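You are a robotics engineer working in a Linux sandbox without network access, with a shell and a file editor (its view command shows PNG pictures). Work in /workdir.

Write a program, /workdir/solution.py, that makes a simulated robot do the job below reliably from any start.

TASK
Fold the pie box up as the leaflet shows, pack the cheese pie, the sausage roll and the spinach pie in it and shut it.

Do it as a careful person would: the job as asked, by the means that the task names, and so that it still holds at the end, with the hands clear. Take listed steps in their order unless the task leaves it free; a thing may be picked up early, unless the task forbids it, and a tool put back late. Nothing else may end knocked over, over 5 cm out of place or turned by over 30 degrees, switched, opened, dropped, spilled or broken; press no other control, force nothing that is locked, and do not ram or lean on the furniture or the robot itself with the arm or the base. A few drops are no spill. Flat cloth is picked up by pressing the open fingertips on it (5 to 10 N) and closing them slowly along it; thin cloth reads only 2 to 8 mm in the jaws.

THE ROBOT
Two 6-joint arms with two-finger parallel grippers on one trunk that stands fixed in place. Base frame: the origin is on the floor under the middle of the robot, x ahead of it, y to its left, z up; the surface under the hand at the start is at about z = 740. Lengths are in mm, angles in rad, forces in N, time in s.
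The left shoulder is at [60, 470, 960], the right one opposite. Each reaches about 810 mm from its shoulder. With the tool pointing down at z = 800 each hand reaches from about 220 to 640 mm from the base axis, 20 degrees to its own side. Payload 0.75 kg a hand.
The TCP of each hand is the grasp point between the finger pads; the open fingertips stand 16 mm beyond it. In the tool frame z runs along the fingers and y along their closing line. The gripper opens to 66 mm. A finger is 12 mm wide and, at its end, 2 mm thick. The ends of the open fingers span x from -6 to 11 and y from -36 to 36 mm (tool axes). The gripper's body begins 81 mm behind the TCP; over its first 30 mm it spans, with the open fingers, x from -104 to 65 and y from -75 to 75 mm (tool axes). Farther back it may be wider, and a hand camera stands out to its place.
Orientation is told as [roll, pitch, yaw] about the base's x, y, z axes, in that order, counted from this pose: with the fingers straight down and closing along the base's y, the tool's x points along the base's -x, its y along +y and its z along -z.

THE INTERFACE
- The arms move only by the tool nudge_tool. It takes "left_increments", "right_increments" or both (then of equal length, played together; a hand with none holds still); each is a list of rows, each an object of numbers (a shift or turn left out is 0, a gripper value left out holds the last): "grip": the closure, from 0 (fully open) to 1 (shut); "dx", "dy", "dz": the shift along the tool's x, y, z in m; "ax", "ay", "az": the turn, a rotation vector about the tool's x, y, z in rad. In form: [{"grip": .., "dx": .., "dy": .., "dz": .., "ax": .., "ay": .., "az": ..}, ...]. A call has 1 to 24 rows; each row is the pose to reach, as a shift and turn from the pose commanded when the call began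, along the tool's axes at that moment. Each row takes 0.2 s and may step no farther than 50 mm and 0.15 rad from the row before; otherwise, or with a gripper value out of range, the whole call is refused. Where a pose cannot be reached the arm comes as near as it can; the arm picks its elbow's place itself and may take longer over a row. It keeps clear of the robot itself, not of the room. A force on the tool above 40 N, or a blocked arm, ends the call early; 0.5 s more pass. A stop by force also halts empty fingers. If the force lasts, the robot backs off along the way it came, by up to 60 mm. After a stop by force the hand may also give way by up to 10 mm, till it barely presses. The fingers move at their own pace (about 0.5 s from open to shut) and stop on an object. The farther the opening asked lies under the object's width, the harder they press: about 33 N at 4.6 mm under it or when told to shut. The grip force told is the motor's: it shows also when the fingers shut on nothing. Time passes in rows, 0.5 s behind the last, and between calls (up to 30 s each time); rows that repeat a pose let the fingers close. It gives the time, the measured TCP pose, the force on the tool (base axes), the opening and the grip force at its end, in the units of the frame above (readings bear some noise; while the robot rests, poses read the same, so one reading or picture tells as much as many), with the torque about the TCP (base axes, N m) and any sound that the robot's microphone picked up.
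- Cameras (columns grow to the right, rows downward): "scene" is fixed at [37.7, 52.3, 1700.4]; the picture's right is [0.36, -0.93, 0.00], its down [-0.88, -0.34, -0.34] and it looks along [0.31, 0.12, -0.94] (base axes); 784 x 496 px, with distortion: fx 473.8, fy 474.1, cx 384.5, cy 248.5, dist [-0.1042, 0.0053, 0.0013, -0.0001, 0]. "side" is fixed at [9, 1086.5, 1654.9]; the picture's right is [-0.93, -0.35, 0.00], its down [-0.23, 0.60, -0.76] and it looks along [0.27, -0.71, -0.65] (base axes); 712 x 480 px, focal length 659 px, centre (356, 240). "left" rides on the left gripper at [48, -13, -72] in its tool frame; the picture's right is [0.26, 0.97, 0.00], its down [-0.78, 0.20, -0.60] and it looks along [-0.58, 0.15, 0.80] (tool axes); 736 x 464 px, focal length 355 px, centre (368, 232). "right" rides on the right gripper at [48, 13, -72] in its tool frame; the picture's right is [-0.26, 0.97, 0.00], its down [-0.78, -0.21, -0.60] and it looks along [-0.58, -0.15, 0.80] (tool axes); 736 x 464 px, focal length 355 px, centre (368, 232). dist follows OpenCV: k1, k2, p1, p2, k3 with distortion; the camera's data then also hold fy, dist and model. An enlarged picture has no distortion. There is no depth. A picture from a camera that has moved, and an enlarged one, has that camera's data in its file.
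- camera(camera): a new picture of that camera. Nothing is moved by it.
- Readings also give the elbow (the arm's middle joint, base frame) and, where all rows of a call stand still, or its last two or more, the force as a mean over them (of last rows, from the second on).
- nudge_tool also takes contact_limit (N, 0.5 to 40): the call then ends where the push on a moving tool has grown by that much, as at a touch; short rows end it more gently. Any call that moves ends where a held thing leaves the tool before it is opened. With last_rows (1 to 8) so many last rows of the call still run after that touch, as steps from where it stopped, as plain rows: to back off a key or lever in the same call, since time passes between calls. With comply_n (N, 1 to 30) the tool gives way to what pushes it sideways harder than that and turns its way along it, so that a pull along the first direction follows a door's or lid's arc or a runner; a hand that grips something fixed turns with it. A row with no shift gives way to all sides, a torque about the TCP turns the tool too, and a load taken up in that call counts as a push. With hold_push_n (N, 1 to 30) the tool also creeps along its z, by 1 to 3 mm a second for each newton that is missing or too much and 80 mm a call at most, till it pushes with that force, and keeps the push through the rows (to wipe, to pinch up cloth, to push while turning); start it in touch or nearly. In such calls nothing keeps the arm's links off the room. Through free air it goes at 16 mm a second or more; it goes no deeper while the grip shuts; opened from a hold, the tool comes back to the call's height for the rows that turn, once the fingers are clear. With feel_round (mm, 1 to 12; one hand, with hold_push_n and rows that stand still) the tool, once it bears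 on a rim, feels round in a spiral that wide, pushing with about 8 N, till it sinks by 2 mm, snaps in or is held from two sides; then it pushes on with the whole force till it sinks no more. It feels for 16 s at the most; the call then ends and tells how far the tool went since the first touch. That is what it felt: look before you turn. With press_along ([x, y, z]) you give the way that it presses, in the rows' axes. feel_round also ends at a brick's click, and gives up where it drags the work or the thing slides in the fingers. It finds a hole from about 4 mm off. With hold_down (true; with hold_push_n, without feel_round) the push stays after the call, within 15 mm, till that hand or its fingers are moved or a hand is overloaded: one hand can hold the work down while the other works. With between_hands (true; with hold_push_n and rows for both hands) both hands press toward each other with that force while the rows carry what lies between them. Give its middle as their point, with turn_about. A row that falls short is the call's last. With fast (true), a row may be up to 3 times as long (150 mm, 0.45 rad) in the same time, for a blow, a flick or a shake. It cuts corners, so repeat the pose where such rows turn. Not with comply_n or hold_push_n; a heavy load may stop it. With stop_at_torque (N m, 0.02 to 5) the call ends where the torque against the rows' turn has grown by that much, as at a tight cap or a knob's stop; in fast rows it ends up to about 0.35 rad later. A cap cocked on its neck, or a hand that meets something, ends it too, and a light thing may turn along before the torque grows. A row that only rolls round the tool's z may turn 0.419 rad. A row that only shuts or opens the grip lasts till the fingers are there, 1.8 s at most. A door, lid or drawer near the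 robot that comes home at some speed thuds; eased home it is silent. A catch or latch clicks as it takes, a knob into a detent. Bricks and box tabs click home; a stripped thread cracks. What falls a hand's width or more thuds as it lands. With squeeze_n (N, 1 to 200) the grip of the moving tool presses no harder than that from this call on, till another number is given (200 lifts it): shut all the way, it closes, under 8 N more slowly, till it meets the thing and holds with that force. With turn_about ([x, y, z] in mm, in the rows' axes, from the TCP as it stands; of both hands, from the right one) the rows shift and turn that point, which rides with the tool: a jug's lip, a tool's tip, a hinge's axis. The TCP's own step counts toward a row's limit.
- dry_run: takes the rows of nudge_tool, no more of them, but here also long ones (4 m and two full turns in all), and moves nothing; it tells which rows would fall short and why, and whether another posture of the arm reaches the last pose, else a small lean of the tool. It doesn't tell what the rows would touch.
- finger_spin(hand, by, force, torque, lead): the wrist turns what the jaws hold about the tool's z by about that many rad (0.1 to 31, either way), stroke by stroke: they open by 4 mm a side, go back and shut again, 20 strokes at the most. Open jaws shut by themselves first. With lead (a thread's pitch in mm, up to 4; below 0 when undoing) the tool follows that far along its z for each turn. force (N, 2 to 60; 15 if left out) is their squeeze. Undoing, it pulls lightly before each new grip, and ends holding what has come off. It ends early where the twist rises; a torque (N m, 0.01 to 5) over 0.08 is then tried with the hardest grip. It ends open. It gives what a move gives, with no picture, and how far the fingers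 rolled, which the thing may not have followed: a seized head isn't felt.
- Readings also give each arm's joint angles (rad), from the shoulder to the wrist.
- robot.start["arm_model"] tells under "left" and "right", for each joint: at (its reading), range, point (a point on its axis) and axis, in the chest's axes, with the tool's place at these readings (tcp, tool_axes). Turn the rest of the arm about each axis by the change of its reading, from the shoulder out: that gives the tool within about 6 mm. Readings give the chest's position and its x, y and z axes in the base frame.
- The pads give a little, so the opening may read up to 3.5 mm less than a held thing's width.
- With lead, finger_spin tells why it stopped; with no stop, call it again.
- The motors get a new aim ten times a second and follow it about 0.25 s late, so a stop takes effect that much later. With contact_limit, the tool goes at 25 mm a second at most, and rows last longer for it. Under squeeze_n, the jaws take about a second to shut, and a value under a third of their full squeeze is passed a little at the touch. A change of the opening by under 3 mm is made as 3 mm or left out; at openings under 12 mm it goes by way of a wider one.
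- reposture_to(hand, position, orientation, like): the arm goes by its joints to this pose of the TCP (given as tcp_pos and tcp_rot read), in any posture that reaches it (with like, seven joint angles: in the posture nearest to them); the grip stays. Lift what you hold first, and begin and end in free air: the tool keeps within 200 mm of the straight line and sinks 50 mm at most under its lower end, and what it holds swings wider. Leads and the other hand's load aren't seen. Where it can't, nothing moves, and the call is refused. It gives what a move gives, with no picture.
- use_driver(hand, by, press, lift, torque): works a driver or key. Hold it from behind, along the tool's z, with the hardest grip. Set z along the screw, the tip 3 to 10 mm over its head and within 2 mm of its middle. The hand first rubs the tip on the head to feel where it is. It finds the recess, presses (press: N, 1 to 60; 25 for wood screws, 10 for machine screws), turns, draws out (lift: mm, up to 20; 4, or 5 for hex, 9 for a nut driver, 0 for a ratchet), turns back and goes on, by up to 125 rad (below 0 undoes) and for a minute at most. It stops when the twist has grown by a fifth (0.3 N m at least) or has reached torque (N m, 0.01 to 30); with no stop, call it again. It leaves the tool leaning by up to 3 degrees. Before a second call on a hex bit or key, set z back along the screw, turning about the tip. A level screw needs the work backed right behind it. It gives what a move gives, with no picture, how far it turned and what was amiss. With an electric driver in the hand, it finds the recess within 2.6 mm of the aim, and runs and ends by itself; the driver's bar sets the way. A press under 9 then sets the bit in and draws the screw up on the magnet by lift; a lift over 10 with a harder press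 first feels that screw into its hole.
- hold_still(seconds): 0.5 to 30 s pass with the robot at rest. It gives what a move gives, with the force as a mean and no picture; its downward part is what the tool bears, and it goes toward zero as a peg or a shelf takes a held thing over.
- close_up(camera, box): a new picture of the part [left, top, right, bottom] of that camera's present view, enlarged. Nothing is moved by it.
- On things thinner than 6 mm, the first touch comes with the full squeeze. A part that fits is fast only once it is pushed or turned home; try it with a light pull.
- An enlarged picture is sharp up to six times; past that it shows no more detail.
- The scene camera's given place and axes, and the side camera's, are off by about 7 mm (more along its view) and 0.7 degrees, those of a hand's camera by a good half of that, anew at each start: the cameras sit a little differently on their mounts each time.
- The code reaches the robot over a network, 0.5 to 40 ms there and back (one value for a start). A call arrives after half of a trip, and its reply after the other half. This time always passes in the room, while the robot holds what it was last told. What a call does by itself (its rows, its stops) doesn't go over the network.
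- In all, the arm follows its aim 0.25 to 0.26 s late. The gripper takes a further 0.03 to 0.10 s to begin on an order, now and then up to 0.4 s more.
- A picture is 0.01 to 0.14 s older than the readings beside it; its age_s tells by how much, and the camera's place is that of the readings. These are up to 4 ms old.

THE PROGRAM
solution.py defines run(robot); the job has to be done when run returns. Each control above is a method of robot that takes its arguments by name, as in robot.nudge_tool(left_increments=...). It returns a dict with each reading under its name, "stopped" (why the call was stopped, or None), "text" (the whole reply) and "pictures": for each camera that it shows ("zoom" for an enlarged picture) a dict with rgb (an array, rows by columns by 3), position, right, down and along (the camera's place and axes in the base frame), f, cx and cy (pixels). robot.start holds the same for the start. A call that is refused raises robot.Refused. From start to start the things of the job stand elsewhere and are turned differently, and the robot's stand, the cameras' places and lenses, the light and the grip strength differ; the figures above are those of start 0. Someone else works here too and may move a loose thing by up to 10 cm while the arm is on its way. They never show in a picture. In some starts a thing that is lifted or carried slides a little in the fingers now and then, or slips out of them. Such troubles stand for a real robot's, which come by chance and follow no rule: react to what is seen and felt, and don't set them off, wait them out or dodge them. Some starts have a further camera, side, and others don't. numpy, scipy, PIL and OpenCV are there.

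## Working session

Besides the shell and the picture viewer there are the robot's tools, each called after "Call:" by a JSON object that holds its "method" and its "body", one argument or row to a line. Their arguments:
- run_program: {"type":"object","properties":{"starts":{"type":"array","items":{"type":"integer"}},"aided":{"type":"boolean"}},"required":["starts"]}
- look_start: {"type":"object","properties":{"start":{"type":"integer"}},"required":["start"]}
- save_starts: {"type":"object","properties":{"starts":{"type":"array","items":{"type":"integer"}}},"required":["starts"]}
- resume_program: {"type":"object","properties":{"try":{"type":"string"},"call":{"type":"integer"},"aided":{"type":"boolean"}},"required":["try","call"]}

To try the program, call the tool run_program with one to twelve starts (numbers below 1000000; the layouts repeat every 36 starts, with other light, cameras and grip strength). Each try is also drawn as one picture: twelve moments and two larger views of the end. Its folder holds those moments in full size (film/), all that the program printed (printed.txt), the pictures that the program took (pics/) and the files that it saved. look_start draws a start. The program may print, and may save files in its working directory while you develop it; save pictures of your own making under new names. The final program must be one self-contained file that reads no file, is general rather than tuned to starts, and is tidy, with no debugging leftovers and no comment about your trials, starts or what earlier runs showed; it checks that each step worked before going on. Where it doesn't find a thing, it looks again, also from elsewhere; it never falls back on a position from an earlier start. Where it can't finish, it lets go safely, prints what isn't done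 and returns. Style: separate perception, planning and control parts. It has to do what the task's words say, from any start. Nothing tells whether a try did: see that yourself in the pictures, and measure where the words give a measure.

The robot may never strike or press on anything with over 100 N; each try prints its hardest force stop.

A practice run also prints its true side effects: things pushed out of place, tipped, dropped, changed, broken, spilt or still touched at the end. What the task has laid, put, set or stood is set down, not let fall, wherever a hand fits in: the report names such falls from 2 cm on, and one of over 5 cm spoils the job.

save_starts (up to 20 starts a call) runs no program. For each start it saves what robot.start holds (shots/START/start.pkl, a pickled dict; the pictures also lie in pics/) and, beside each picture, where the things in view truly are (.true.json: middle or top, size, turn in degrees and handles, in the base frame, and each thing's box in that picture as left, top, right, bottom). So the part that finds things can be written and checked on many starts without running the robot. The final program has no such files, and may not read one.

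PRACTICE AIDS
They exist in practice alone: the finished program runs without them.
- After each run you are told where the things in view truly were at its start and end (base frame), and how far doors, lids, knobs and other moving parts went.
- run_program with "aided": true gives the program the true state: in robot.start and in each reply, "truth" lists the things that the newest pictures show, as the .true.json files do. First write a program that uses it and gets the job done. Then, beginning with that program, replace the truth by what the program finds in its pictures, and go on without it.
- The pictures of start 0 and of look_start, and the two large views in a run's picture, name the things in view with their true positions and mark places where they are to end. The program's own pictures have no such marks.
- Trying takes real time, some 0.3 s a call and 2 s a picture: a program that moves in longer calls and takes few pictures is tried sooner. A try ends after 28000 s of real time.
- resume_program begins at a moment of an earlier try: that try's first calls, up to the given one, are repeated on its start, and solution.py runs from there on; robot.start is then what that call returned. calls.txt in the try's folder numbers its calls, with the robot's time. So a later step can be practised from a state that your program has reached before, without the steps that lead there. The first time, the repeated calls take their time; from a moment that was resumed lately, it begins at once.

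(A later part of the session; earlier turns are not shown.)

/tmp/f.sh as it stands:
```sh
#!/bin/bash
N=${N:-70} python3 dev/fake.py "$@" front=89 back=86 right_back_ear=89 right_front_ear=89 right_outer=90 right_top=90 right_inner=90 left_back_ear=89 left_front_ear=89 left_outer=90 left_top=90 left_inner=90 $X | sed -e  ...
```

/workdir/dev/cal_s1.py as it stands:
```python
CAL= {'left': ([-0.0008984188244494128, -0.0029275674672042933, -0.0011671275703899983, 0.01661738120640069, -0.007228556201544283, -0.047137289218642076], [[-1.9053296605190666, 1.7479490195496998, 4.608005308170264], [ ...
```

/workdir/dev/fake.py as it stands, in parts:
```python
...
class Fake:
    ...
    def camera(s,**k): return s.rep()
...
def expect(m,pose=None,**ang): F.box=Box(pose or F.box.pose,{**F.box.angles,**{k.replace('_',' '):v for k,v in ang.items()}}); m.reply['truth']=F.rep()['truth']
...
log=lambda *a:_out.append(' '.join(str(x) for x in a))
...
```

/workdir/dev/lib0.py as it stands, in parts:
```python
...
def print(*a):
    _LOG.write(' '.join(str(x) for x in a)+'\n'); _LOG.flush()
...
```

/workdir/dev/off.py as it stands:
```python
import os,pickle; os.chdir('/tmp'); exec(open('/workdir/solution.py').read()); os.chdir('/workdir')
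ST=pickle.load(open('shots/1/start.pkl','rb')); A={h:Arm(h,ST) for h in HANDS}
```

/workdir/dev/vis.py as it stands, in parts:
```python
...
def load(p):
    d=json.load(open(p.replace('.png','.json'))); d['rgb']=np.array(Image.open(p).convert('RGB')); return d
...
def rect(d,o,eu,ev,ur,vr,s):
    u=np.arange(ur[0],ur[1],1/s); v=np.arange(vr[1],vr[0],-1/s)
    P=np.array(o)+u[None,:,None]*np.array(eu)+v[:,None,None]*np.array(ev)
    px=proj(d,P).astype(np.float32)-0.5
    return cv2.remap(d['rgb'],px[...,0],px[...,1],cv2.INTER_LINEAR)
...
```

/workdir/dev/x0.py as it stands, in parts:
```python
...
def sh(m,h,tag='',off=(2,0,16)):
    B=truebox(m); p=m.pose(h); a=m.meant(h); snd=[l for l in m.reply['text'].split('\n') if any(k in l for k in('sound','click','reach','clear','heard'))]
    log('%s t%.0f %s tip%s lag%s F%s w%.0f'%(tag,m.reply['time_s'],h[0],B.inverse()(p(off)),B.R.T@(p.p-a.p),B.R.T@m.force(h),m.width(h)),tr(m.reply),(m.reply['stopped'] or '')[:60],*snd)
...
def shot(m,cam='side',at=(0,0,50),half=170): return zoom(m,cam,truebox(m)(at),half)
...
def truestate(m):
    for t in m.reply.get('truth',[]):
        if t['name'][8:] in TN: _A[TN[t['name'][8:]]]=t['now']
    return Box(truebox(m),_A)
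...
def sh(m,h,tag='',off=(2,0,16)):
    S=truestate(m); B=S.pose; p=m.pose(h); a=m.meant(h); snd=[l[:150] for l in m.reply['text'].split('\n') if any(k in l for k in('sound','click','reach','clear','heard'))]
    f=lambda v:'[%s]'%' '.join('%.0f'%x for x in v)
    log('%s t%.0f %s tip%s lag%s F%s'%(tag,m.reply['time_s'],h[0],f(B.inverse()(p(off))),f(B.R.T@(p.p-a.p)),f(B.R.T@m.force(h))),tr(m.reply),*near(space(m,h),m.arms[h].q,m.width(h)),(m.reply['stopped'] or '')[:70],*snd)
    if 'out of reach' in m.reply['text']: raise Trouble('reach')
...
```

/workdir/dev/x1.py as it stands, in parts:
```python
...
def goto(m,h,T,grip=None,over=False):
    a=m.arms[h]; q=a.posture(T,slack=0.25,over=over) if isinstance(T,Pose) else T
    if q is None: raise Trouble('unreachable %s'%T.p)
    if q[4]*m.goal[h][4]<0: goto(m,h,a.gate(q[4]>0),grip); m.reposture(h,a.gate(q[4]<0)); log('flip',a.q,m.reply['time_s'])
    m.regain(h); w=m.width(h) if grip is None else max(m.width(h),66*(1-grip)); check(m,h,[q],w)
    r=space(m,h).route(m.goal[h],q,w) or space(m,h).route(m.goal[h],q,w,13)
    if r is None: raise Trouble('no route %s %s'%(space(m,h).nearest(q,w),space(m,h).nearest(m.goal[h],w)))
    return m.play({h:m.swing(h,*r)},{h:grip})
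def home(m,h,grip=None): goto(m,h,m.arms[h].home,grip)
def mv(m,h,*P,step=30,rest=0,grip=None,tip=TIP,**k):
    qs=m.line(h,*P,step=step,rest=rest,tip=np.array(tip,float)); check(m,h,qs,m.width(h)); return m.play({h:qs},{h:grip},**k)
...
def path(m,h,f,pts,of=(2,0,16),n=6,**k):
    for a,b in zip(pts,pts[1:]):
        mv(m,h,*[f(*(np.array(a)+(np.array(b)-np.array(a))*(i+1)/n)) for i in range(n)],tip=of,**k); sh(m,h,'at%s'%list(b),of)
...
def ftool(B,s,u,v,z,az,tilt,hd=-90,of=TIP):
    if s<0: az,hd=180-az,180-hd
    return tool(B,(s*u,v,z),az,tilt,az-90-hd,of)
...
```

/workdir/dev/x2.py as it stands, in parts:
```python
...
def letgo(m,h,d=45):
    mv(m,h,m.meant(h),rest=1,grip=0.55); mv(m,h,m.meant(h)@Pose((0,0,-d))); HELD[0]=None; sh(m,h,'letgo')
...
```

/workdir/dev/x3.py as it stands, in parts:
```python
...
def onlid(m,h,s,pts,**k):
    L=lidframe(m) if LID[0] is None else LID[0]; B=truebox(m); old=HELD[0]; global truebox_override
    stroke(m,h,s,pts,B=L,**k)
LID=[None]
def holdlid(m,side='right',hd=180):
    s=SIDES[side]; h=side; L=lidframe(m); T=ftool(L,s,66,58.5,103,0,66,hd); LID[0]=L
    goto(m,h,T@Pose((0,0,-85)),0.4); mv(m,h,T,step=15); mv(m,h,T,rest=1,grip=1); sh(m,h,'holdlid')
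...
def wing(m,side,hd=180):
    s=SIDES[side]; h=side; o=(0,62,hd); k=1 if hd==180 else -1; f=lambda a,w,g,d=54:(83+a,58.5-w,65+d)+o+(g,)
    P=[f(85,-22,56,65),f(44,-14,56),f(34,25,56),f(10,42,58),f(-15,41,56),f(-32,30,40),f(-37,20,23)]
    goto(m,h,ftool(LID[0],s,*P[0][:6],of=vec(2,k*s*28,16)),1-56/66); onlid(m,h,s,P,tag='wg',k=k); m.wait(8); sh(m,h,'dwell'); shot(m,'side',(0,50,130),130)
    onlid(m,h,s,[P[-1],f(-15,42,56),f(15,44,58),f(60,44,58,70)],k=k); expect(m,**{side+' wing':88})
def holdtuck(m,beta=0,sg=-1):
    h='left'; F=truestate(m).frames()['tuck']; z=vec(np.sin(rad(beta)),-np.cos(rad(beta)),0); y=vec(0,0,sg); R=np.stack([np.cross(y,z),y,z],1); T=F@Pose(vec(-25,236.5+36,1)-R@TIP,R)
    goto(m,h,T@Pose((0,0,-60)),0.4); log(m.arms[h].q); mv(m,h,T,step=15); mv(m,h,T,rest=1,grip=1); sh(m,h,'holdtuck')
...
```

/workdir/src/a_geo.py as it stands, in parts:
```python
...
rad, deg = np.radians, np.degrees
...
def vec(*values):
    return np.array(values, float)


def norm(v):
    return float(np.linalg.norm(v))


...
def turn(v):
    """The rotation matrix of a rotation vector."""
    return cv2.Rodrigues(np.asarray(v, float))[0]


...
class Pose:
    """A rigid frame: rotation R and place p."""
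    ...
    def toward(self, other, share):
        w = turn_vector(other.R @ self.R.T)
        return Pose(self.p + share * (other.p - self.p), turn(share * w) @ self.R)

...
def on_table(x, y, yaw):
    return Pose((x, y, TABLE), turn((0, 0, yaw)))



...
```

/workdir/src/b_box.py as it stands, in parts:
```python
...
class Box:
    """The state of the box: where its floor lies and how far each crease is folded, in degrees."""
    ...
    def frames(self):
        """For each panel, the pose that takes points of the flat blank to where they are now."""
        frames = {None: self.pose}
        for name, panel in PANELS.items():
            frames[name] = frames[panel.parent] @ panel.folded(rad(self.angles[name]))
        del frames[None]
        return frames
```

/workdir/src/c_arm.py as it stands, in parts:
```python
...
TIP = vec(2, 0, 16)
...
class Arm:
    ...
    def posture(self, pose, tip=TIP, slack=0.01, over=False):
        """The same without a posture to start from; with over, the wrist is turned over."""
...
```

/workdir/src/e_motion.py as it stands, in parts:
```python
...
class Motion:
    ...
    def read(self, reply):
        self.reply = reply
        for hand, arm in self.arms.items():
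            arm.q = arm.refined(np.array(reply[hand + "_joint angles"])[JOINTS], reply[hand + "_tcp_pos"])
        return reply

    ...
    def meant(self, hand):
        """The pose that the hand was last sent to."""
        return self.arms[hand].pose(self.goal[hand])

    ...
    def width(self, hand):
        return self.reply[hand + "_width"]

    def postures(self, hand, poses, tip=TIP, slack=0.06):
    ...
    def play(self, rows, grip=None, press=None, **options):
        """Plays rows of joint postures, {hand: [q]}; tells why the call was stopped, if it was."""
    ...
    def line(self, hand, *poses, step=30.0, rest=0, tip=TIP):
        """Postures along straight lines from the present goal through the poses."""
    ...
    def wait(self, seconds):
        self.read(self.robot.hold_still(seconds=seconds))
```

View /workdir/pics/m.png

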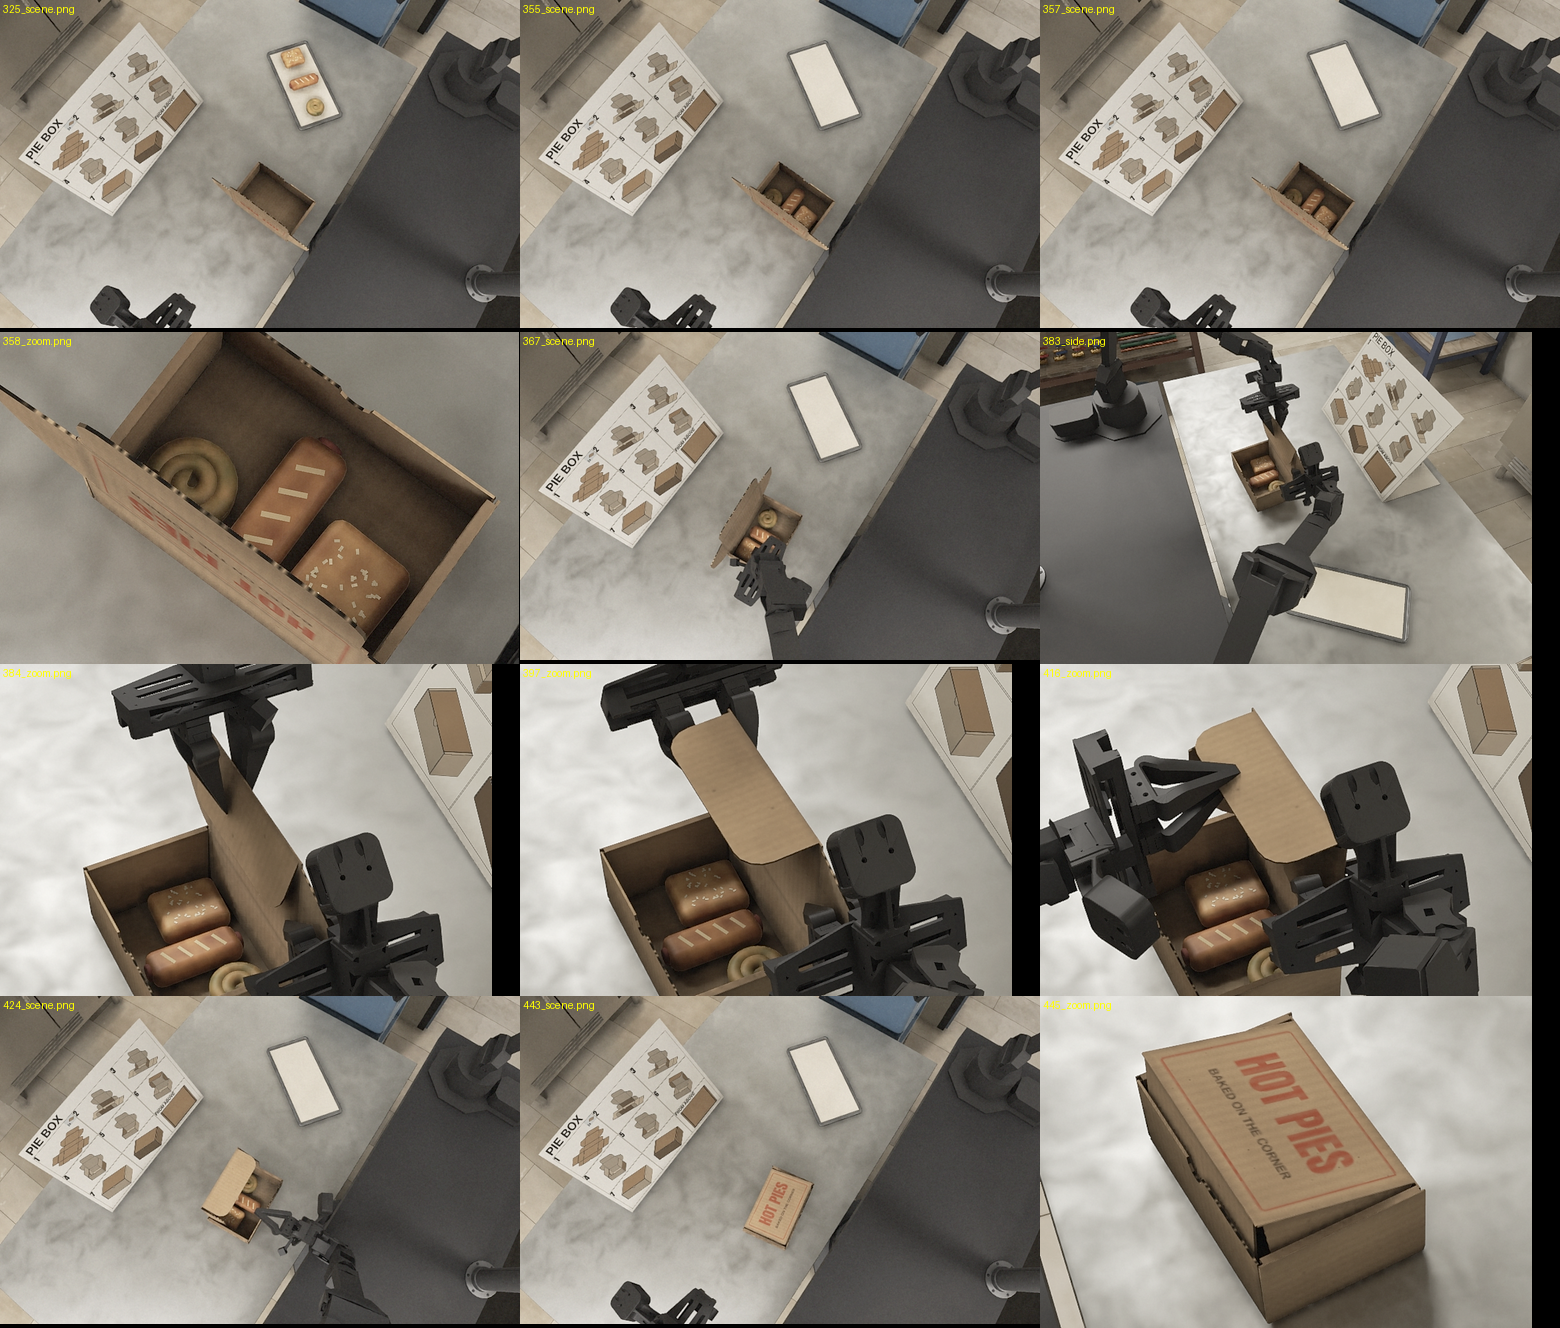

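```bash
cd /workdir
grep -n -E " (60[5-9]|61[0-9]|62[0-2])\.[0-9]" runs/059_start1/calls.txt | cut -c1-120; head -3 runs/059_start1/calls.txt | cut -c1-200
```

```text
313:313 605.0 s nudge_tool
314:314 606.7 s nudge_tool
315:315 607.9 s nudge_tool
316:316 609.0 s nudge_tool
317:317 609.0 s camera
318:318 610.0 s hold_still
319:319 615.6 s nudge_tool
320:320 617.4 s nudge_tool
321:321 620.5 s nudge_tool
1 2.2 s nudge_tool
2 2.2 s camera
3 3.2 s hold_still
```

```bash
cd /workdir && cat >> dev/x3.py <<'E'
def tuck2(m):
    h='left'; s=-1; o=(0,15,0); f=lambda w,d,g:(30,58.5-w,179+d)+o+(g,)
    P=[f(-22,75,56),f(-14,38,56),f(20,40,56),f(42,18,58),f(45,-5,58),f(40,-22,52)]
    goto(m,h,ftool(LID[0],s,*P[0][:6],of=vec(2,28,16)),1-56/66); onlid(m,h,s,P,tag='tk',k=-1)
    onlid(m,h,s,[P[-1],f(45,-5,58),f(48,20,60),f(45,65,60)],k=-1); expect(m,tuck=65)
def shut2(m,a=35,b=29):
    h='left'; S=truestate(m); B=S.pose; R0=ftool(Pose(),-1,0,0,0,0,12,0).R; H=Box(Pose(),S.angles).frames()['lid']((-10,122.7,1)); t0=S.angles['tuck']
    e=lambda x:vec(0,-np.sin(rad(x)),np.cos(rad(x)))
    back=lambda th:H+e(th)*(113.8-a)+e(th-90); front=lambda th,ta:H+e(th)*113.8+e(th+ta)*b+e(th+ta-90)
    def fork(p,psi,w,side): R=turn((rad(psi),0,0))@R0; return B@Pose(p-R@vec(2,side*w/2,16),R),w
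    def both(th,ta):
        c=front(th,ta)-back(th); return fork(back(th),deg(np.arctan2(-c[2],-c[1])),norm(c),-1)
    P=[fork(front(0,t0)+vec(0,0,30),-5,60,1),fork(front(0,t0),-5,60,1),fork(front(10,78),-5,60,1),fork(front(25,85),-5,60,1),fork(front(42,92),-5,56,1),both(42,92),both(48,105),both(55,113),both(62,113),both(70,111),fork(back(71),14,52,-1),fork(back(76),5,62,-1),fork(back(84),-4,62,-1),fork(back(93),-8,62,-1)]
    goto(m,h,P[0][0],1-60/66)
    for i,(A,Z) in enumerate(zip(P,P[1:])):
        T=(.25,.5,.75,1,1); m.play({h:m.postures(h,[A[0].toward(Z[0],t) for t in T])},{h:[1-(A[1]+(Z[1]-A[1])*t)/66 for t in T]}); sh(m,h,'lid%d w%.0f/%.0f'%(i,Z[1],m.width(h)))
    m.wait(10); sh(m,h,'dwell'); shot(m,'side',(0,0,40),110); mv(m,h,m.meant(h)+vec(0,0,60),step=10); sh(m,h,'off'); m.wait(20); sh(m,h,'later')
E
cat > dev/e24.py <<'E'
MUTE.update('LFE RFE LBE RBE LO RO LT RT LI RI FW'.split())
def go(m):
    holdlid(m); wing(m,'left'); tuck2(m); holdtuck(m); letgo(m,'right',80); wing(m,'right'); letgo(m,'left',70); home(m,'right'); m.robot.camera(camera='scene'); m.wait(.5); log('SHUT'); shut2(m); home(m,'left'); m.robot.camera(camera='scene'); m.wait(1); sh(m,'left'); shot(m,'side',(0,0,40),110)
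E
./mk dev/cal_s1.py dev/x1.py dev/x2.py dev/x3.py dev/e24.py && N=22 /tmp/f.sh 385 150 -85
```

```text
    near lid:8 right wing:-1 mg 0.17
wg[51,28,119,0,62,180,40] t68 r tip[50 35 113] LW=88 TK=65 right_wing/rail:-5 
    near lid:1 right wing:-5 mg 0.15
wg[46,38,119,0,62,180,23] t69 r tip[45 45 112] LW=88 TK=65 lid/-finger:0 right_wing/rail:-10 
dwell t77 r tip[45 57 111] LW=88 TK=65 lid/-finger:0 right_wing/rail:-10 
    near lid:5 right wing:0 mg 0.17
[68,16,119,0,62,180,56] t78 r tip[69 27 129] LW=88 TK=65 
    near lid:12 right wing:12 mg 0.24
[98,14,119,0,62,180,58] t80 r tip[99 24 129] LW=88 TK=65 
    near right wing:12 mg 0.31
[143,14,135,0,62,180,58] t81 r tip[145 24 144] LW=88 TK=65 
letgo t83 l tip[-27 -23 231] LW=88 RW=88 TK=65 
SHUT
lid0 w60/60 t96 l tip[-12 66 181] LW=88 RW=88 TK=65 tuck/+finger:0 
lid1 w60/60 t98 l tip[-9 42 180] LW=88 RW=88 TK=65 lid/-finger:0 tuck/-finger:0 
lid2 w60/60 t99 l tip[-9 15 160] LW=88 RW=88 TK=65 tuck/-finger:0 
lid3 w56/56 t101 l tip[-9 -9 131] LW=88 RW=88 TK=65 tuck/-knuckle:0 
lid4 w46/46 t102 l tip[-10 -11 124] LW=88 RW=88 TK=65 tuck/rail:-2 
lid5 w41/41 t104 l tip[-10 -17 120] LW=88 RW=88 TK=65 tuck/-knuckle:-8 
lid6 w37/37 t105 l tip[-10 -21 109] LW=88 RW=88 TK=65 tuck/rail:-1 
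lid7 w37/37 t107 l tip[-10 -25 98] LW=88 RW=88 TK=65 tuck/rail:4 
TROUBLE the left hand cannot reach [349. 162. 837.]
```

```bash
cd /workdir && cat > /tmp/t.py <<'E'
exec(open('dev/off.py').read())
for yaw in(-95,-85,-70):
  B=on_table(385,150,rad(yaw))
  for hd in(0,180):
    for lam in(-12,0,12):
        R0=ftool(Pose(),-1,0,0,0,0,lam,hd).R; o=[]
        for p,psi in(((-10,57,195),-5),((-10,-10,125),-5),((-10,-25,100),22),((-10,-32,82),31),((-10,-50,65),-8)):
            R=turn((rad(psi),0,0))@R0; q=A['left'].posture(B@Pose(vec(*p)-R@TIP,R)); o.append('None' if q is None else '%.2f/%.2f'%(q[5],q[4]))
        print(yaw,hd,lam,o)
E
python3 /tmp/t.py
```

```text
-95 0 -12 ['2.20/1.73', '2.32/1.40', '2.86/0.94', 'None', '2.35/1.23']
-95 0 0 ['2.14/1.54', '2.21/1.21', '2.76/0.67', 'None', '2.21/1.04']
-95 0 12 ['2.04/1.37', '2.03/1.05', '2.50/0.40', '-2.97/0.27', '1.99/0.88']
-95 180 -12 ['-0.94/1.74', '-0.82/1.40', '-0.28/0.95', '0.03/0.86', '-0.78/1.24']
-95 180 0 ['-0.99/1.55', '-0.93/1.21', '-0.38/0.68', '0.06/0.58', '-0.92/1.05']
-95 180 12 ['-1.10/1.38', '-1.10/1.05', '-0.63/0.41', '0.16/0.28', '-1.14/0.88']
-85 0 -12 ['2.35/1.73', '2.47/1.42', '2.99/1.04', 'None', '2.50/1.25']
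-85 0 0 ['2.30/1.50', '2.37/1.19', '2.96/0.76', '-2.96/0.70', '2.38/1.02']
-85 0 12 ['2.19/1.30', '2.21/0.99', '2.87/0.47', '-2.79/0.42', '2.17/0.82']
-85 180 -12 ['-0.78/1.74', '-0.66/1.42', '-0.15/1.05', '0.12/0.99', '-0.63/1.26']
-85 180 0 ['-0.84/1.51', '-0.76/1.20', '-0.18/0.77', '0.18/0.71', '-0.75/1.03']
-85 180 12 ['-0.95/1.31', '-0.92/1.00', '-0.27/0.48', '0.33/0.43', '-0.96/0.83']
-70 0 -12 ['2.58/1.71', '2.70/1.43', 'None', '-2.89/1.17', '2.73/1.27']
-70 0 0 ['2.53/1.45', '2.63/1.17', 'None', '-2.80/0.90', '2.64/1.00']
-70 0 12 ['2.43/1.20', '2.50/0.91', 'None', '-2.63/0.63', '2.47/0.74']
-70 180 -12 ['-0.56/1.72', '-0.44/1.44', '0.04/1.21', '0.24/1.18', '-0.41/1.28']
-70 180 0 ['-0.60/1.46', '-0.50/1.18', '0.07/0.92', '0.33/0.91', '-0.50/1.01']
-70 180 12 ['-0.70/1.21', '-0.63/0.92', '0.12/0.63', '0.50/0.64', '-0.66/0.75']
```

```bash
cd /workdir && python3 - <<'E'
s=open('dev/x3.py').read()
i=s.index('def shut2')
t=s[i:].replace("R0=ftool(Pose(),-1,0,0,0,0,12,0).R","R0=ftool(Pose(),-1,0,0,0,0,0,180).R").replace("vec(2,side*w/2,16)","vec(2,-side*w/2,16)")
open('dev/x3.py','w').write(s[:i]+t)
E
./mk dev/cal_s1.py dev/x1.py dev/x2.py dev/x3.py dev/e24.py && N=18 /tmp/f.sh 385 150 -85
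```

```text
SHUT
lid0 w60/60 t92 l tip[-10 65 181] LW=88 RW=88 TK=65 tuck/-finger:0 
lid1 w60/60 t94 l tip[-9 42 181] LW=88 RW=88 TK=65 lid/+finger:0 tuck/+finger:1 
lid2 w60/60 t95 l tip[-9 15 160] LW=88 RW=88 TK=65 tuck/+finger:0 
lid3 w56/56 t97 l tip[-9 -9 131] LW=88 RW=88 TK=65 tuck/+knuckle:1 
lid4 w46/46 t98 l tip[-10 -11 124] LW=88 RW=88 TK=65 tuck/camera:-2 
lid5 w41/41 t100 l tip[-10 -17 120] LW=88 RW=88 TK=65 tuck/+knuckle:-8 
lid6 w37/37 t101 l tip[-10 -20 110] LW=88 RW=88 TK=65 
lid7 w37/37 t103 l tip[-10 -25 99] LW=88 RW=88 TK=65 
lid8 w38/38 t104 l tip[-12 -30 78] LW=88 RW=88 TK=65 
lid9 w52/52 t106 l tip[-10 -35 82] LW=88 RW=88 TK=65 
lid10 w62/62 t107 l tip[-10 -43 79] LW=88 RW=88 TK=65 tuck/rail:1 
lid11 w62/62 t109 l tip[-10 -45 73] LW=88 RW=88 TK=65 
lid12 w62/62 t110 l tip[-10 -46 63] LW=88 RW=88 TK=65 
dwell t120 l tip[-10 -46 63] LW=88 RW=88 TK=65 
off t122 l tip[-9 -43 133] LW=88 RW=88 TK=65 tuck/+knuckle:-8 
later t142 l tip[-9 -43 133] LW=88 RW=88 TK=65 tuck/+knuckle:-8 
 t148 l tip[-306 -33 274] LW=88 RW=88 TK=65 
```

Call:
{"method": "resume_program", "body": {
  "try": "runs/059_start1",
  "call": 318,
  "aided": true
}}

```text
start 1: the program ran to its end; ended at 774 s after 76 calls; force stops 0; side effects: none; picture: runs/060_start1/film.png
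truly, at the start (base frame, mm): pie box middle [371.0, 172.0, 741.0], turned -96.0 degrees; cheese pie middle [526.0, -306.0, 754.0], turned 54.0 degrees; pie box inside top [375.0, 171.0, 742.0], turned -96.0 degrees; sausage roll middle [455.0, -255.0, 755.0], turned 54.0 degrees; spinach pie middle [383.0, -203.0, 754.0], turned 54.0 degrees; pastry tray middle [455.0, -255.0, 744.0], turned 54.0 degrees; pie box front wall middle [281.0, 181.0, 741.0], turned to 0.0 degrees (shut 90.0, open 0.0); pie box right front ear middle [271.0, 67.0, 741.0], turned to -0.0 degrees (shut 90.0, open 0.0); pie box right outer wall middle [359.0, 49.0, 741.0], turned to -0.0 degrees (shut 90.0, open 0.0); pie box right wall top middle [356.0, 15.0, 741.0], turned to 0.0 degrees (shut 90.0, open 0.0); pie box back wall middle [461.0, 163.0, 741.0], turned to -0.0 degrees (shut 90.0, open 0.0); pie box right back ear middle [448.0, 49.0, 741.0], turned to 0.0 degrees (shut 90.0, open 0.0); pie box right inner wall middle [352.0, -18.0, 741.0], turned to 0.0 degrees (shut 90.0, open 0.0); pie box left front ear middle [294.0, 294.0, 741.0], turned to -0.0 degrees (shut 90.0, open 0.0); pie box left outer wall middle [383.0, 294.0, 741.0], turned to -0.0 degrees (shut 90.0, open 0.0); pie box left back ear middle [471.0, 277.0, 741.0], turned to 0.0 degrees (shut 90.0, open 0.0)
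truly, at the end (base frame, mm): pie box middle [386.0, 150.0, 741.0], turned -83.0 degrees; cheese pie middle [399.0, 203.0, 752.0], turned -175.0 degrees; pie box inside top [390.0, 150.0, 742.0], turned -83.0 degrees; sausage roll middle [388.0, 149.0, 753.0], turned -173.0 degrees; spinach pie middle [416.0, 103.0, 752.0], turned -139.0 degrees; pie box left wall top middle [374.0, 238.0, 805.0], turned to 88.1 degrees (shut 90.0, open 0.0); dehumidifier fan middle [530.0, -690.0, 910.0], turned to -0.0 degrees (shut 0.0, open 360.0); pie box left outer wall middle [374.0, 240.0, 773.0], turned to 89.6 degrees (shut 90.0, open 0.0); pie box left lid wing middle [375.0, 231.0, 779.0], turned to 89.9 degrees (shut 90.0, open 0.0); pie box left front ear middle [342.0, 233.0, 772.0], turned to 89.5 degrees (shut 90.0, open 0.0); pie box left inner wall middle [375.0, 235.0, 774.0], turned to 91.2 degrees (shut 90.0, open 0.0); pastry tray middle [455.0, -255.0, 744.0], turned 54.0 degrees; pie box lid middle [386.0, 150.0, 803.0], turned to 91.1 degrees (shut 90.0, open 0.0); pie box front wall middle [327.0, 142.0, 773.0], turned to 89.3 degrees (shut 90.0, open 0.0); pie box tuck flap middle [329.0, 142.0, 772.0], turned to 88.5 degrees (shut 90.0, open 0.0); pie box back wall middle [443.0, 157.0, 773.0], turned to 90.9 degrees (shut 90.0, open 0.0)
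truly, parts that move: pie box front wall turns from 90 (shut) to 0 (open) degrees: 0 at the start, 0 to 89.6 on the way, 89.3 at the end; pie box right front ear turns from 90 (shut) to 0 (open) degrees: -0 at the start, -0 to 89.5 on the way, 89.5 at the end; pie box right outer wall turns from 90 (shut) to 0 (open) degrees: -0 at the start, -0 to 89.6 on the way, 89.6 at the end; pie box right wall top turns from 90 (shut) to 0 (open) degrees: 0 at the start, 0 to 87.3 on the way, 86.8 at the end; pie box back wall turns from 90 (shut) to 0 (open) degrees: -0 at the start, -0 to 91.2 on the way, 90.9 at the end; pie box right back ear turns from 90 (shut) to 0 (open) degrees: 0 at the start, 0 to 0 on the way, 0 at the end; pie box right inner wall turns from 90 (shut) to 0 (open) degrees: 0 at the start, 0 to 93 on the way, 92.5 at the end; pie box left front ear turns from 90 (shut) to 0 (open) degrees: -0 at the start, -0 to 89.5 on the way, 89.5 at the end
```

```bash
cd /workdir && W=150 ./lg 200 3 520 -3: | grep -v "^    near" | sed -e 's/lag.*box/box/' | tail -48
```

```text
wg[93,16,119,0,62,180,58] t633 l tip[-98 28 119] box(382,147,0,-82) BW=89 LW=69 left_wing/-finger:0 
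wg[68,17,119,0,62,180,56] t635 l tip[-72 24 118] box(383,148,0,-83) BW=89 LW=109 left_wing/-finger:0 
wg[51,28,119,0,62,180,40] t636 l tip[-53 33 118] box(384,149,0,-84) BW=89 LW=139 left_wing/-finger:0 
wg[46,38,119,0,62,180,23] t637 l tip[-48 40 117] box(385,150,0,-85) BW=89 LW=150 lid/+knuckle:1 left_wing/-finger:0 
dwell t645 l tip[-47 51 117] box(386,150,0,-85) BW=89 LW=152 lid/+knuckle:0 left_wing/-finger:0 
[68,16,119,0,62,180,56] t647 l tip[-67 18 119] box(386,150,0,-85) BW=89 LW=112 left_wing/-finger:0 
[98,14,119,0,62,180,58] t648 l tip[-98 14 120] box(386,150,0,-85) BW=89 LW=90 
[143,14,135,0,62,180,58] t650 l tip[-142 14 135] box(386,150,0,-85) BW=89 LW=90 
tk[30,72,217,0,15,0,56] t659 l tip[-31 75 218] box(386,150,0,-85) BW=89 LW=90 tuck/+finger:0 
tk[30,38,219,0,15,0,56] t661 l tip[-30 50 219] box(382,150,0,-82) BW=89 LW=90 TK=10 tuck/+finger:0 
tk[30,16,197,0,15,0,58] t662 l tip[-30 29 207] box(383,150,0,-82) BW=90 LID=4 LW=90 TK=31 tuck/+finger:0 
tk[30,13,174,0,15,0,58] t663 l tip[-29 24 178] box(383,149,0,-82) BW=90 LW=90 TK=94 tuck/+finger:0 
tk[30,18,157,0,15,0,52] t664 l tip[-28 27 161] box(382,149,0,-83) BW=90 LW=90 TK=123 tuck/+finger:0 
[30,13,174,0,15,0,58] t665 l tip[-30 19 174] box(383,150,0,-84) BW=90 LW=90 TK=100 tuck/+finger:0 
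[30,10,199,0,15,0,60] t667 l tip[-31 15 200] box(383,150,0,-84) BW=90 LW=90 TK=68 tuck/+finger:0 
[30,13,244,0,15,0,60] t668 l tip[-29 18 245] box(383,150,0,-84) BW=90 LW=90 TK=62 
[ 1.2  0.1  2.1 -1.3  1.1  0.6]
holdtuck t678 l tip[-23 27 196] box(383,150,0,-84) BW=90 LW=90 TK=62 tuck/+finger:0 
letgo t681 r tip[139 62 137] box(383,150,0,-84) BW=90 LW=90 TK=62 
wg[127,72,119,0,62,180,56] t686 r tip[128 73 119] box(383,150,0,-84) BW=90 LW=90 TK=62 right_wing/+finger:2 
wg[117,33,119,0,62,180,56] t688 r tip[122 41 120] box(382,150,0,-84) BW=90 LW=90 RW=30 TK=63 right_wing/+finger:0 
wg[93,16,119,0,62,180,58] t690 r tip[98 24 121] box(381,150,0,-84) BW=90 LW=90 RW=73 TK=63 right_wing/+finger:0 
wg[68,17,119,0,62,180,56] t691 r tip[70 21 121] box(382,150,0,-84) BW=90 LW=90 RW=113 TK=63 right_wing/+finger:0 
wg[51,28,119,0,62,180,40] t692 r tip[53 32 120] box(382,150,0,-83) BW=90 LW=90 RW=141 TK=63 right_wing/+finger:0 
wg[46,38,119,0,62,180,23] t693 r tip[47 40 120] box(383,150,0,-83) BW=89 LW=90 RW=155 TK=62 lid/-knuckle:0 right_wing/+finger:0
dwell t702 r tip[47 50 120] box(384,150,0,-83) BW=89 LW=90 RW=155 TK=62 lid/-knuckle:0 right_wing/-knuckle:0 
[68,16,119,0,62,180,56] t703 r tip[67 18 120] box(384,150,0,-83) BW=89 LW=90 RW=115 TK=62 right_wing/+finger:0 
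[98,14,119,0,62,180,58] t704 r tip[99 14 119] box(384,150,0,-83) BW=89 LW=90 RW=92 TK=62 
[143,14,135,0,62,180,58] t706 r tip[142 14 136] box(384,150,0,-83) BW=89 LW=90 RW=92 TK=62 
letgo t708 l tip[-26 -34 231] box(384,150,0,-83) BW=89 LW=90 RW=92 TK=62 
SHUT
lid0 w60/60 t718 l tip[-10 64 192] box(384,150,0,-83) BW=89 LW=90 RW=92 TK=64 tuck/-finger:0 
lid1 w60/60 t720 l tip[-11 43 178] box(384,150,0,-83) BW=90 LID=7 LW=90 RW=92 TK=79 tuck/-finger:0 
lid2 w60/60 t722 l tip[-10 15 160] box(384,150,0,-83) BW=91 LID=19 LW=90 RW=92 TK=87 tuck/-finger:0 
lid3 w56/57 t723 l tip[-10 -10 132] box(384,150,0,-83) BW=91 LID=32 LW=90 RW=92 TK=95 lid/+finger:2 tuck/-finger:0 
lid4 w46/45 t724 l tip[-9 -12 130] box(379,150,0,-83) BW=91 LID=36 LW=90 RW=92 TK=99 lid/+finger:0 tuck/-finger:0 
lid5 w41/39 t726 l tip[-8 -18 121] box(382,150,0,-83) BW=91 LID=43 LW=90 RW=92 TK=108 lid/+finger:0 tuck/-finger:0 
lid6 w37/36 t728 l tip[-9 -23 110] box(384,150,0,-83) BW=91 LID=51 LW=89 RW=92 TK=115 lid/+finger:0 tuck/-finger:0 
lid7 w37/36 t729 l tip[-9 -29 100] box(385,150,0,-82) BW=91 LID=58 LW=89 RW=92 TK=114 lid/+finger:0 tuck/-finger:0 
lid8 w38/37 t731 l tip[-10 -35 85] box(387,149,0,-82) BW=91 LID=68 LW=89 RW=92 TK=109 lid/+finger:0 tuck/-finger:0 
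lid9 w52/52 t732 l tip[-10 -43 87] box(388,150,0,-83) BW=91 LID=68 LW=89 RW=92 TK=103 lid/+finger:0 
lid10 w62/62 t734 l tip[-10 -49 84] box(386,150,0,-83) BW=91 LID=73 LW=89 RW=92 TK=102 lid/+finger:0 
lid11 w62/61 t735 l tip[-10 -52 76] box(386,150,0,-83) BW=91 LID=82 LW=89 RW=92 TK=96 lid/+finger:0 
lid12 w62/61 t737 l tip[-9 -53 68] box(386,150,0,-83) BW=91 LID=90 LW=89 RW=92 TK=88 lid/+finger:0 
dwell t747 l tip[-9 -52 67] box(386,150,0,-83) BW=90 LID=91 LW=89 RW=92 TK=88 lid/+finger:0 
off t749 l tip[-10 -54 126] box(386,150,0,-83) LID=91 LW=89 RW=92 TK=88 
later t770 l tip[-8 -51 131] box(386,150,0,-83) LID=91 LW=89 RW=92 TK=88 
 t774 l tip[-304 -21 275] box(386,150,0,-83) BW=90 LID=91 LW=89 TK=88 
```

```bash
cd /workdir
cat dev/vis.py; cat dev/off.py; cat dev/mont.py; ls shots/0 shots/0/pics; python3 - <<'E'
import pickle,numpy as np,json
np.set_printoptions(precision=2,suppress=True,linewidth=200)
for s in range(20):
    st=pickle.load(open(f'/workdir/shots/{s}/start.pkl','rb')); p=st['pictures']['scene']
    print(s,np.round(p['position']),np.array(p['along']),round(p['f']),p['rgb'].shape[:2],'side' in st['pictures'] and np.round(st['pictures']['side']['position']),np.round(st['chest position'],1),np.round(st['left_tcp_pos']),np.round(st['right_tcp_pos']))
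print({k:v for k,v in p.items() if k!='rgb'})
E
```

```text
import numpy as np, json, cv2
from PIL import Image
def load(p):
    d=json.load(open(p.replace('.png','.json'))); d['rgb']=np.array(Image.open(p).convert('RGB')); return d
def proj(d,P):
    P=np.asarray(P,float); R=np.array([d['right'],d['down'],d['along']]); q=(P-np.array(d['position']))@R.T
    x=q[...,0]/q[...,2]; y=q[...,1]/q[...,2]
    if d.get('dist') is not None:
        k1,k2,p1,p2,k3=d['dist']; r=x*x+y*y; g=1+k1*r+k2*r*r+k3*r**3
        x,y=x*g+2*p1*x*y+p2*(r+2*x*x),y*g+p1*(r+2*y*y)+2*p2*x*y
    return np.stack([d['f']*x+d['cx'],d.get('fy',d['f'])*y+d['cy']],-1)
def rect(d,o,eu,ev,ur,vr,s):
    u=np.arange(ur[0],ur[1],1/s); v=np.arange(vr[1],vr[0],-1/s)
    P=np.array(o)+u[None,:,None]*np.array(eu)+v[:,None,None]*np.array(ev)
    px=proj(d,P).astype(np.float32)-0.5
    return cv2.remap(d['rgb'],px[...,0],px[...,1],cv2.INTER_LINEAR)
def ray(d,p):
    x=(p[0]-d['cx'])/d['f']; y=(p[1]-d['cy'])/d.get('fy',d['f'])
    if d.get('dist') is not None:
        x,y=cv2.undistortPoints(np.array([[[x,y]]],float),np.eye(3),np.array(d['dist'],float))[0,0]
    return np.array(d['right'])*x+np.array(d['down'])*y+np.array(d['along'])
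def onz(d,p,z):
    r=ray(d,p); o=np.array(d['position']); return o+r*(z-o[2])/r[2]
def tri(*obs):
    A=np.zeros((3,3)); b=np.zeros(3)
    for d,p in obs:
        r=ray(d,p); r/=np.linalg.norm(r); M=np.eye(3)-np.outer(r,r); A+=M; b+=M@np.array(d['position'])
    return np.linalg.solve(A,b)
import os,pickle; os.chdir('/tmp'); exec(open('/workdir/solution.py').read()); os.chdir('/workdir')
ST=pickle.load(open('shots/1/start.pkl','rb')); A={h:Arm(h,ST) for h in HANDS}
import sys,glob
from PIL import Image, ImageDraw
def mont(files,out,cols=2,w=784,gamma=1.0):
    h=int(w*0.64); rows=(len(files)+cols-1)//cols
    W=Image.new('RGB',(w*cols,h*rows))
    for i,f in enumerate(files):
        im=Image.open(f).convert('RGB'); s=min(w/im.width,h/im.height); im=im.resize((int(im.width*s),int(im.height*s)),Image.LANCZOS)
        if gamma!=1: im=im.point(lambda v:int(255*(v/255)**gamma))
        ImageDraw.Draw(im).text((3,3),f.split('/')[-1],fill=(255,255,0))
        W.paste(im,((i%cols)*w,(i//cols)*h))
    W.save(out)
if __name__=='__main__':
    run=sorted(glob.glob(f'runs/{int(sys.argv[1]):03d}_*'))[0]; cols=int(sys.argv[2]); w=int(sys.argv[3]); g=float(sys.argv[4])
    fs=sorted(glob.glob(run+'/pics/*.png')); fs=[f for f in fs if not f.split('/')[-1].startswith('000')]
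    if len(sys.argv)>5: fs=eval('fs['+sys.argv[5]+']') if ':' in sys.argv[5] else [fs[int(i)] for i in sys.argv[5].split(',')]
    print([f.split('/')[-1] for f in fs]); mont(fs,'pics/m.png',cols,w,g)
shots/0:
pics
start.pkl

shots/0/pics:
000_left.json
000_left.png
000_left.true.json
000_right.json
000_right.png
000_right.true.json
000_scene.json
000_scene.png
000_scene.true.json
000_side.json
000_side.png
000_side.true.json
0 [  38.   52. 1700.] [ 0.31  0.12 -0.94] 474 (496, 784) [   9. 1086. 1655.] [ -0.  -0. 960.] [ 380.  378. 1031.] [350. -30. 986.]
1 [ 255.  269. 1731.] [ 0.16 -0.23 -0.96] 561 (496, 784) [ 204. -493. 1577.] [ -0.1  -0.1 960. ] [ 329.  130. 1023.] [ 410. -262.  986.]
2 [  48.  -14. 2074.] [ 0.25  0.02 -0.97] 623 (496, 784) [ 160.  600. 1523.] [  0.1  -0.1 959.9] [ 341.   92. 1030.] [ 307. -175. 1060.]
3 [  42. -155. 2074.] [ 0.29  0.17 -0.94] 623 (496, 784) [ 241.  689. 1515.] [ -0.1   0.1 960. ] [ 369.  196. 1035.] [ 275.  -86. 1051.]
4 [ 242.  228. 1767.] [ 0.12 -0.19 -0.98] 507 (496, 784) [ -23. -516. 1875.] [  0.1  -0.1 960. ] [ 323.  144. 1025.] [ 338.  -98. 1033.]
5 [ 466.  183. 2160.] [-0.1  -0.09 -0.99] 584 (496, 784) [ 118.  690. 1532.] [  0.2  -0.1 960. ] [ 267.  113. 1067.] [ 358. -216. 1034.]
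6 [ -54.  102. 2054.] [ 0.34 -0.1  -0.93] 623 (496, 784) [ -37. -578. 1893.] [ -0.1   0.1 960. ] [ 338.  105. 1043.] [ 332. -254. 1048.]
7 [ 203.  353. 1718.] [ 0.18 -0.27 -0.95] 506 (496, 784) [ 781. -262. 1476.] [ -0.   0. 960.] [349. 278. 984.] [ 285.  -44. 1073.]
8 [ -17.  161. 2027.] [ 0.37 -0.19 -0.91] 623 (496, 784) [ 222. -768. 1373.] [  0.3   0.  959.9] [351.  29. 970.] [ 330. -256. 1056.]
9 [ 241.  -14. 1769.] [ 0.12  0.2  -0.97] 451 (496, 784) [ -33. 1093. 1638.] [ -0.1  -0.  960. ] [ 427.  304. 1023.] [ 284.  -48. 1058.]
10 [ 253.  185. 1738.] [ 0.12 -0.25 -0.96] 494 (496, 784) [ 203.  704. 1341.] [  0.    0.1 960.1] [ 286.   47. 1044.] [ 413. -360.  981.]
11 [ 206.  174. 1770.] [ 0.16 -0.03 -0.99] 515 (496, 784) [ -35. 1092. 2190.] [ -0.2   0.1 960.1] [ 436.  372. 1042.] [ 351.  -24. 1024.]
12 [  63.  -13. 2118.] [ 0.25 -0.04 -0.97] 623 (496, 784) [ 262.  663. 1469.] [  0.    0.  960.1] [ 282.   63. 1059.] [ 474. -338.  987.]
13 [ 484.  280. 1807.] [-0.16 -0.16 -0.97] 422 (496, 784) [ 175.  761. 1531.] [  0.2  -0.  959.9] [ 369.  195. 1027.] [ 281.  -66. 1064.]
14 [ -40.  100. 2086.] [ 0.31  0.   -0.95] 623 (496, 784) [  28.  785. 1379.] [ -0.   -0.1 960. ] [ 330.  126. 1015.] [ 381. -170.  982.]
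15 [ 237.  326. 1698.] [ 0.16 -0.36 -0.92] 474 (496, 784) [  88. 1004. 1553.] [ -0.1  -0.2 960. ] [338. 103. 987.] [ 428. -256.  997.]
16 [ 202.  202. 1739.] [ 0.11 -0.21 -0.97] 548 (496, 784) [-175. -435. 1436.] [ -0.   -0.3 960. ] [ 287.   32. 1062.] [ 368. -258.  968.]
17 [ -12.  -64. 1710.] [ 0.36  0.01 -0.93] 541 (496, 784) [  52. -694. 1885.] [ -0.1  -0.  960.1] [351.  33. 963.] [ 385. -303.  981.]
18 [ 258.  352. 1759.] [ 0.15 -0.23 -0.96] 574 (496, 784) [-224.  963. 2191.] [  0.1   0.1 959.9] [350. 227. 980.] [ 283.  -55. 1052.]
19 [ -74.  105. 2065.] [ 0.34  0.03 -0.94] 623 (496, 784) [ 110.  694. 1560.] [ -0.   -0.  959.9] [ 358.  216. 1059.] [ 334. -112.  986.]
{'position': array([ -73.9,  105. , 2065.2]), 'right': array([ 0.1, -1. ,  0. ]), 'down': array([-0.93, -0.09, -0.34]), 'along': array([ 0.34,  0.03, -0.94]), 'f': 623.3, 'cx': 384.5, 'cy': 248.5, 'fy': 623.6, 'dist': array([-0.1 ,  0.01,  0.  , -0.  ,  0.  ]), 'model': 'radial', 'age_s': 0.126}
```

```bash
cd /workdir && cat > dev/tops.py <<'E'
import pickle,sys; sys.path.insert(0,'dev')
from vis import *
T=[]
for s in range(20):
    st=pickle.load(open(f'shots/{s}/start.pkl','rb')); d=st['pictures']['scene']
    im=rect(d,(0,0,741),(0,-1,0),(1,0,0),(-620,480),(120,820),0.36).copy()
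    for x in(200,400,600): cv2.line(im,(0,int((820-x)*.36)),(8,int((820-x)*.36)),(255,0,0),1)
    for y in(-400,-200,0,200,400): cv2.line(im,(int((620-y)*.36),0),(int((620-y)*.36),8 if y else 16),(255,0,0),1)
    t=[t for t in json.load(open(f'shots/{s}/pics/000_scene.true.json')) if t['name']=='pie box'] if 1 else 0
    cv2.putText(im,str(s)+(' %d %d %d'%(*t[0]['centre'][:2],t[0]['yaw']) if t else ''),(5,245),0,0.5,(255,255,0),1); T.append(im)
Image.fromarray(np.vstack([np.hstack(T[i:i+4]) for i in range(0,20,4)])).save('pics/tops.png')
E
python3 dev/tops.py || head -c 600 shots/0/pics/000_scene.true.json
```

```text
{"time_s": 0.0, "things": [{"name": "pie box", "centre": [322.0, 276.0, 741.0], "size": [181.0, 117.0, 2.0], "yaw": -76.0, "tilt": 0, "foot_top_z": [740.0, 742.0], "box": [289, 215, 379, 275]}, {"name": "cheese pie", "centre": [302.0, -76.0, 754.0], "size": [64.0, 54.0, 21.0], "yaw": -78.0, "tilt": 0, "foot_top_z": [744.0, 765.0], "box": [472, 294, 504, 324]}, {"name": "pie box inside", "top": [326.0, 277.0, 742.0], "size": [142.0, 91.0], "yaw": -76.0}, {"name": "sausage roll", "centre": [388.0, -57.0, 755.0], "size": [85.0, 33.0, 22.0], "yaw": -78.0, "tilt": 0, "foot_top_z": [744.0, 766.0], "Traceback (most recent call last):
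  File "/workdir/dev/tops.py", line 9, in <module>
    t=[t for t in json.load(open(f'shots/{s}/pics/000_scene.true.json')) if t['name']=='pie box'] if 1 else 0
                                                                            ~^^^^^^^^
TypeError: string indices must be integers, not 'str'
```

View /workdir/pics/tops.png

```text
The path /workdir/pics/tops.png does not exist. Please provide a valid path.
```

```bash
cd /workdir && sed -i "s/000_scene.true.json')) if/000_scene.true.json'))['things'] if/" dev/tops.py && python3 dev/tops.py
```

```text
(no output)
```

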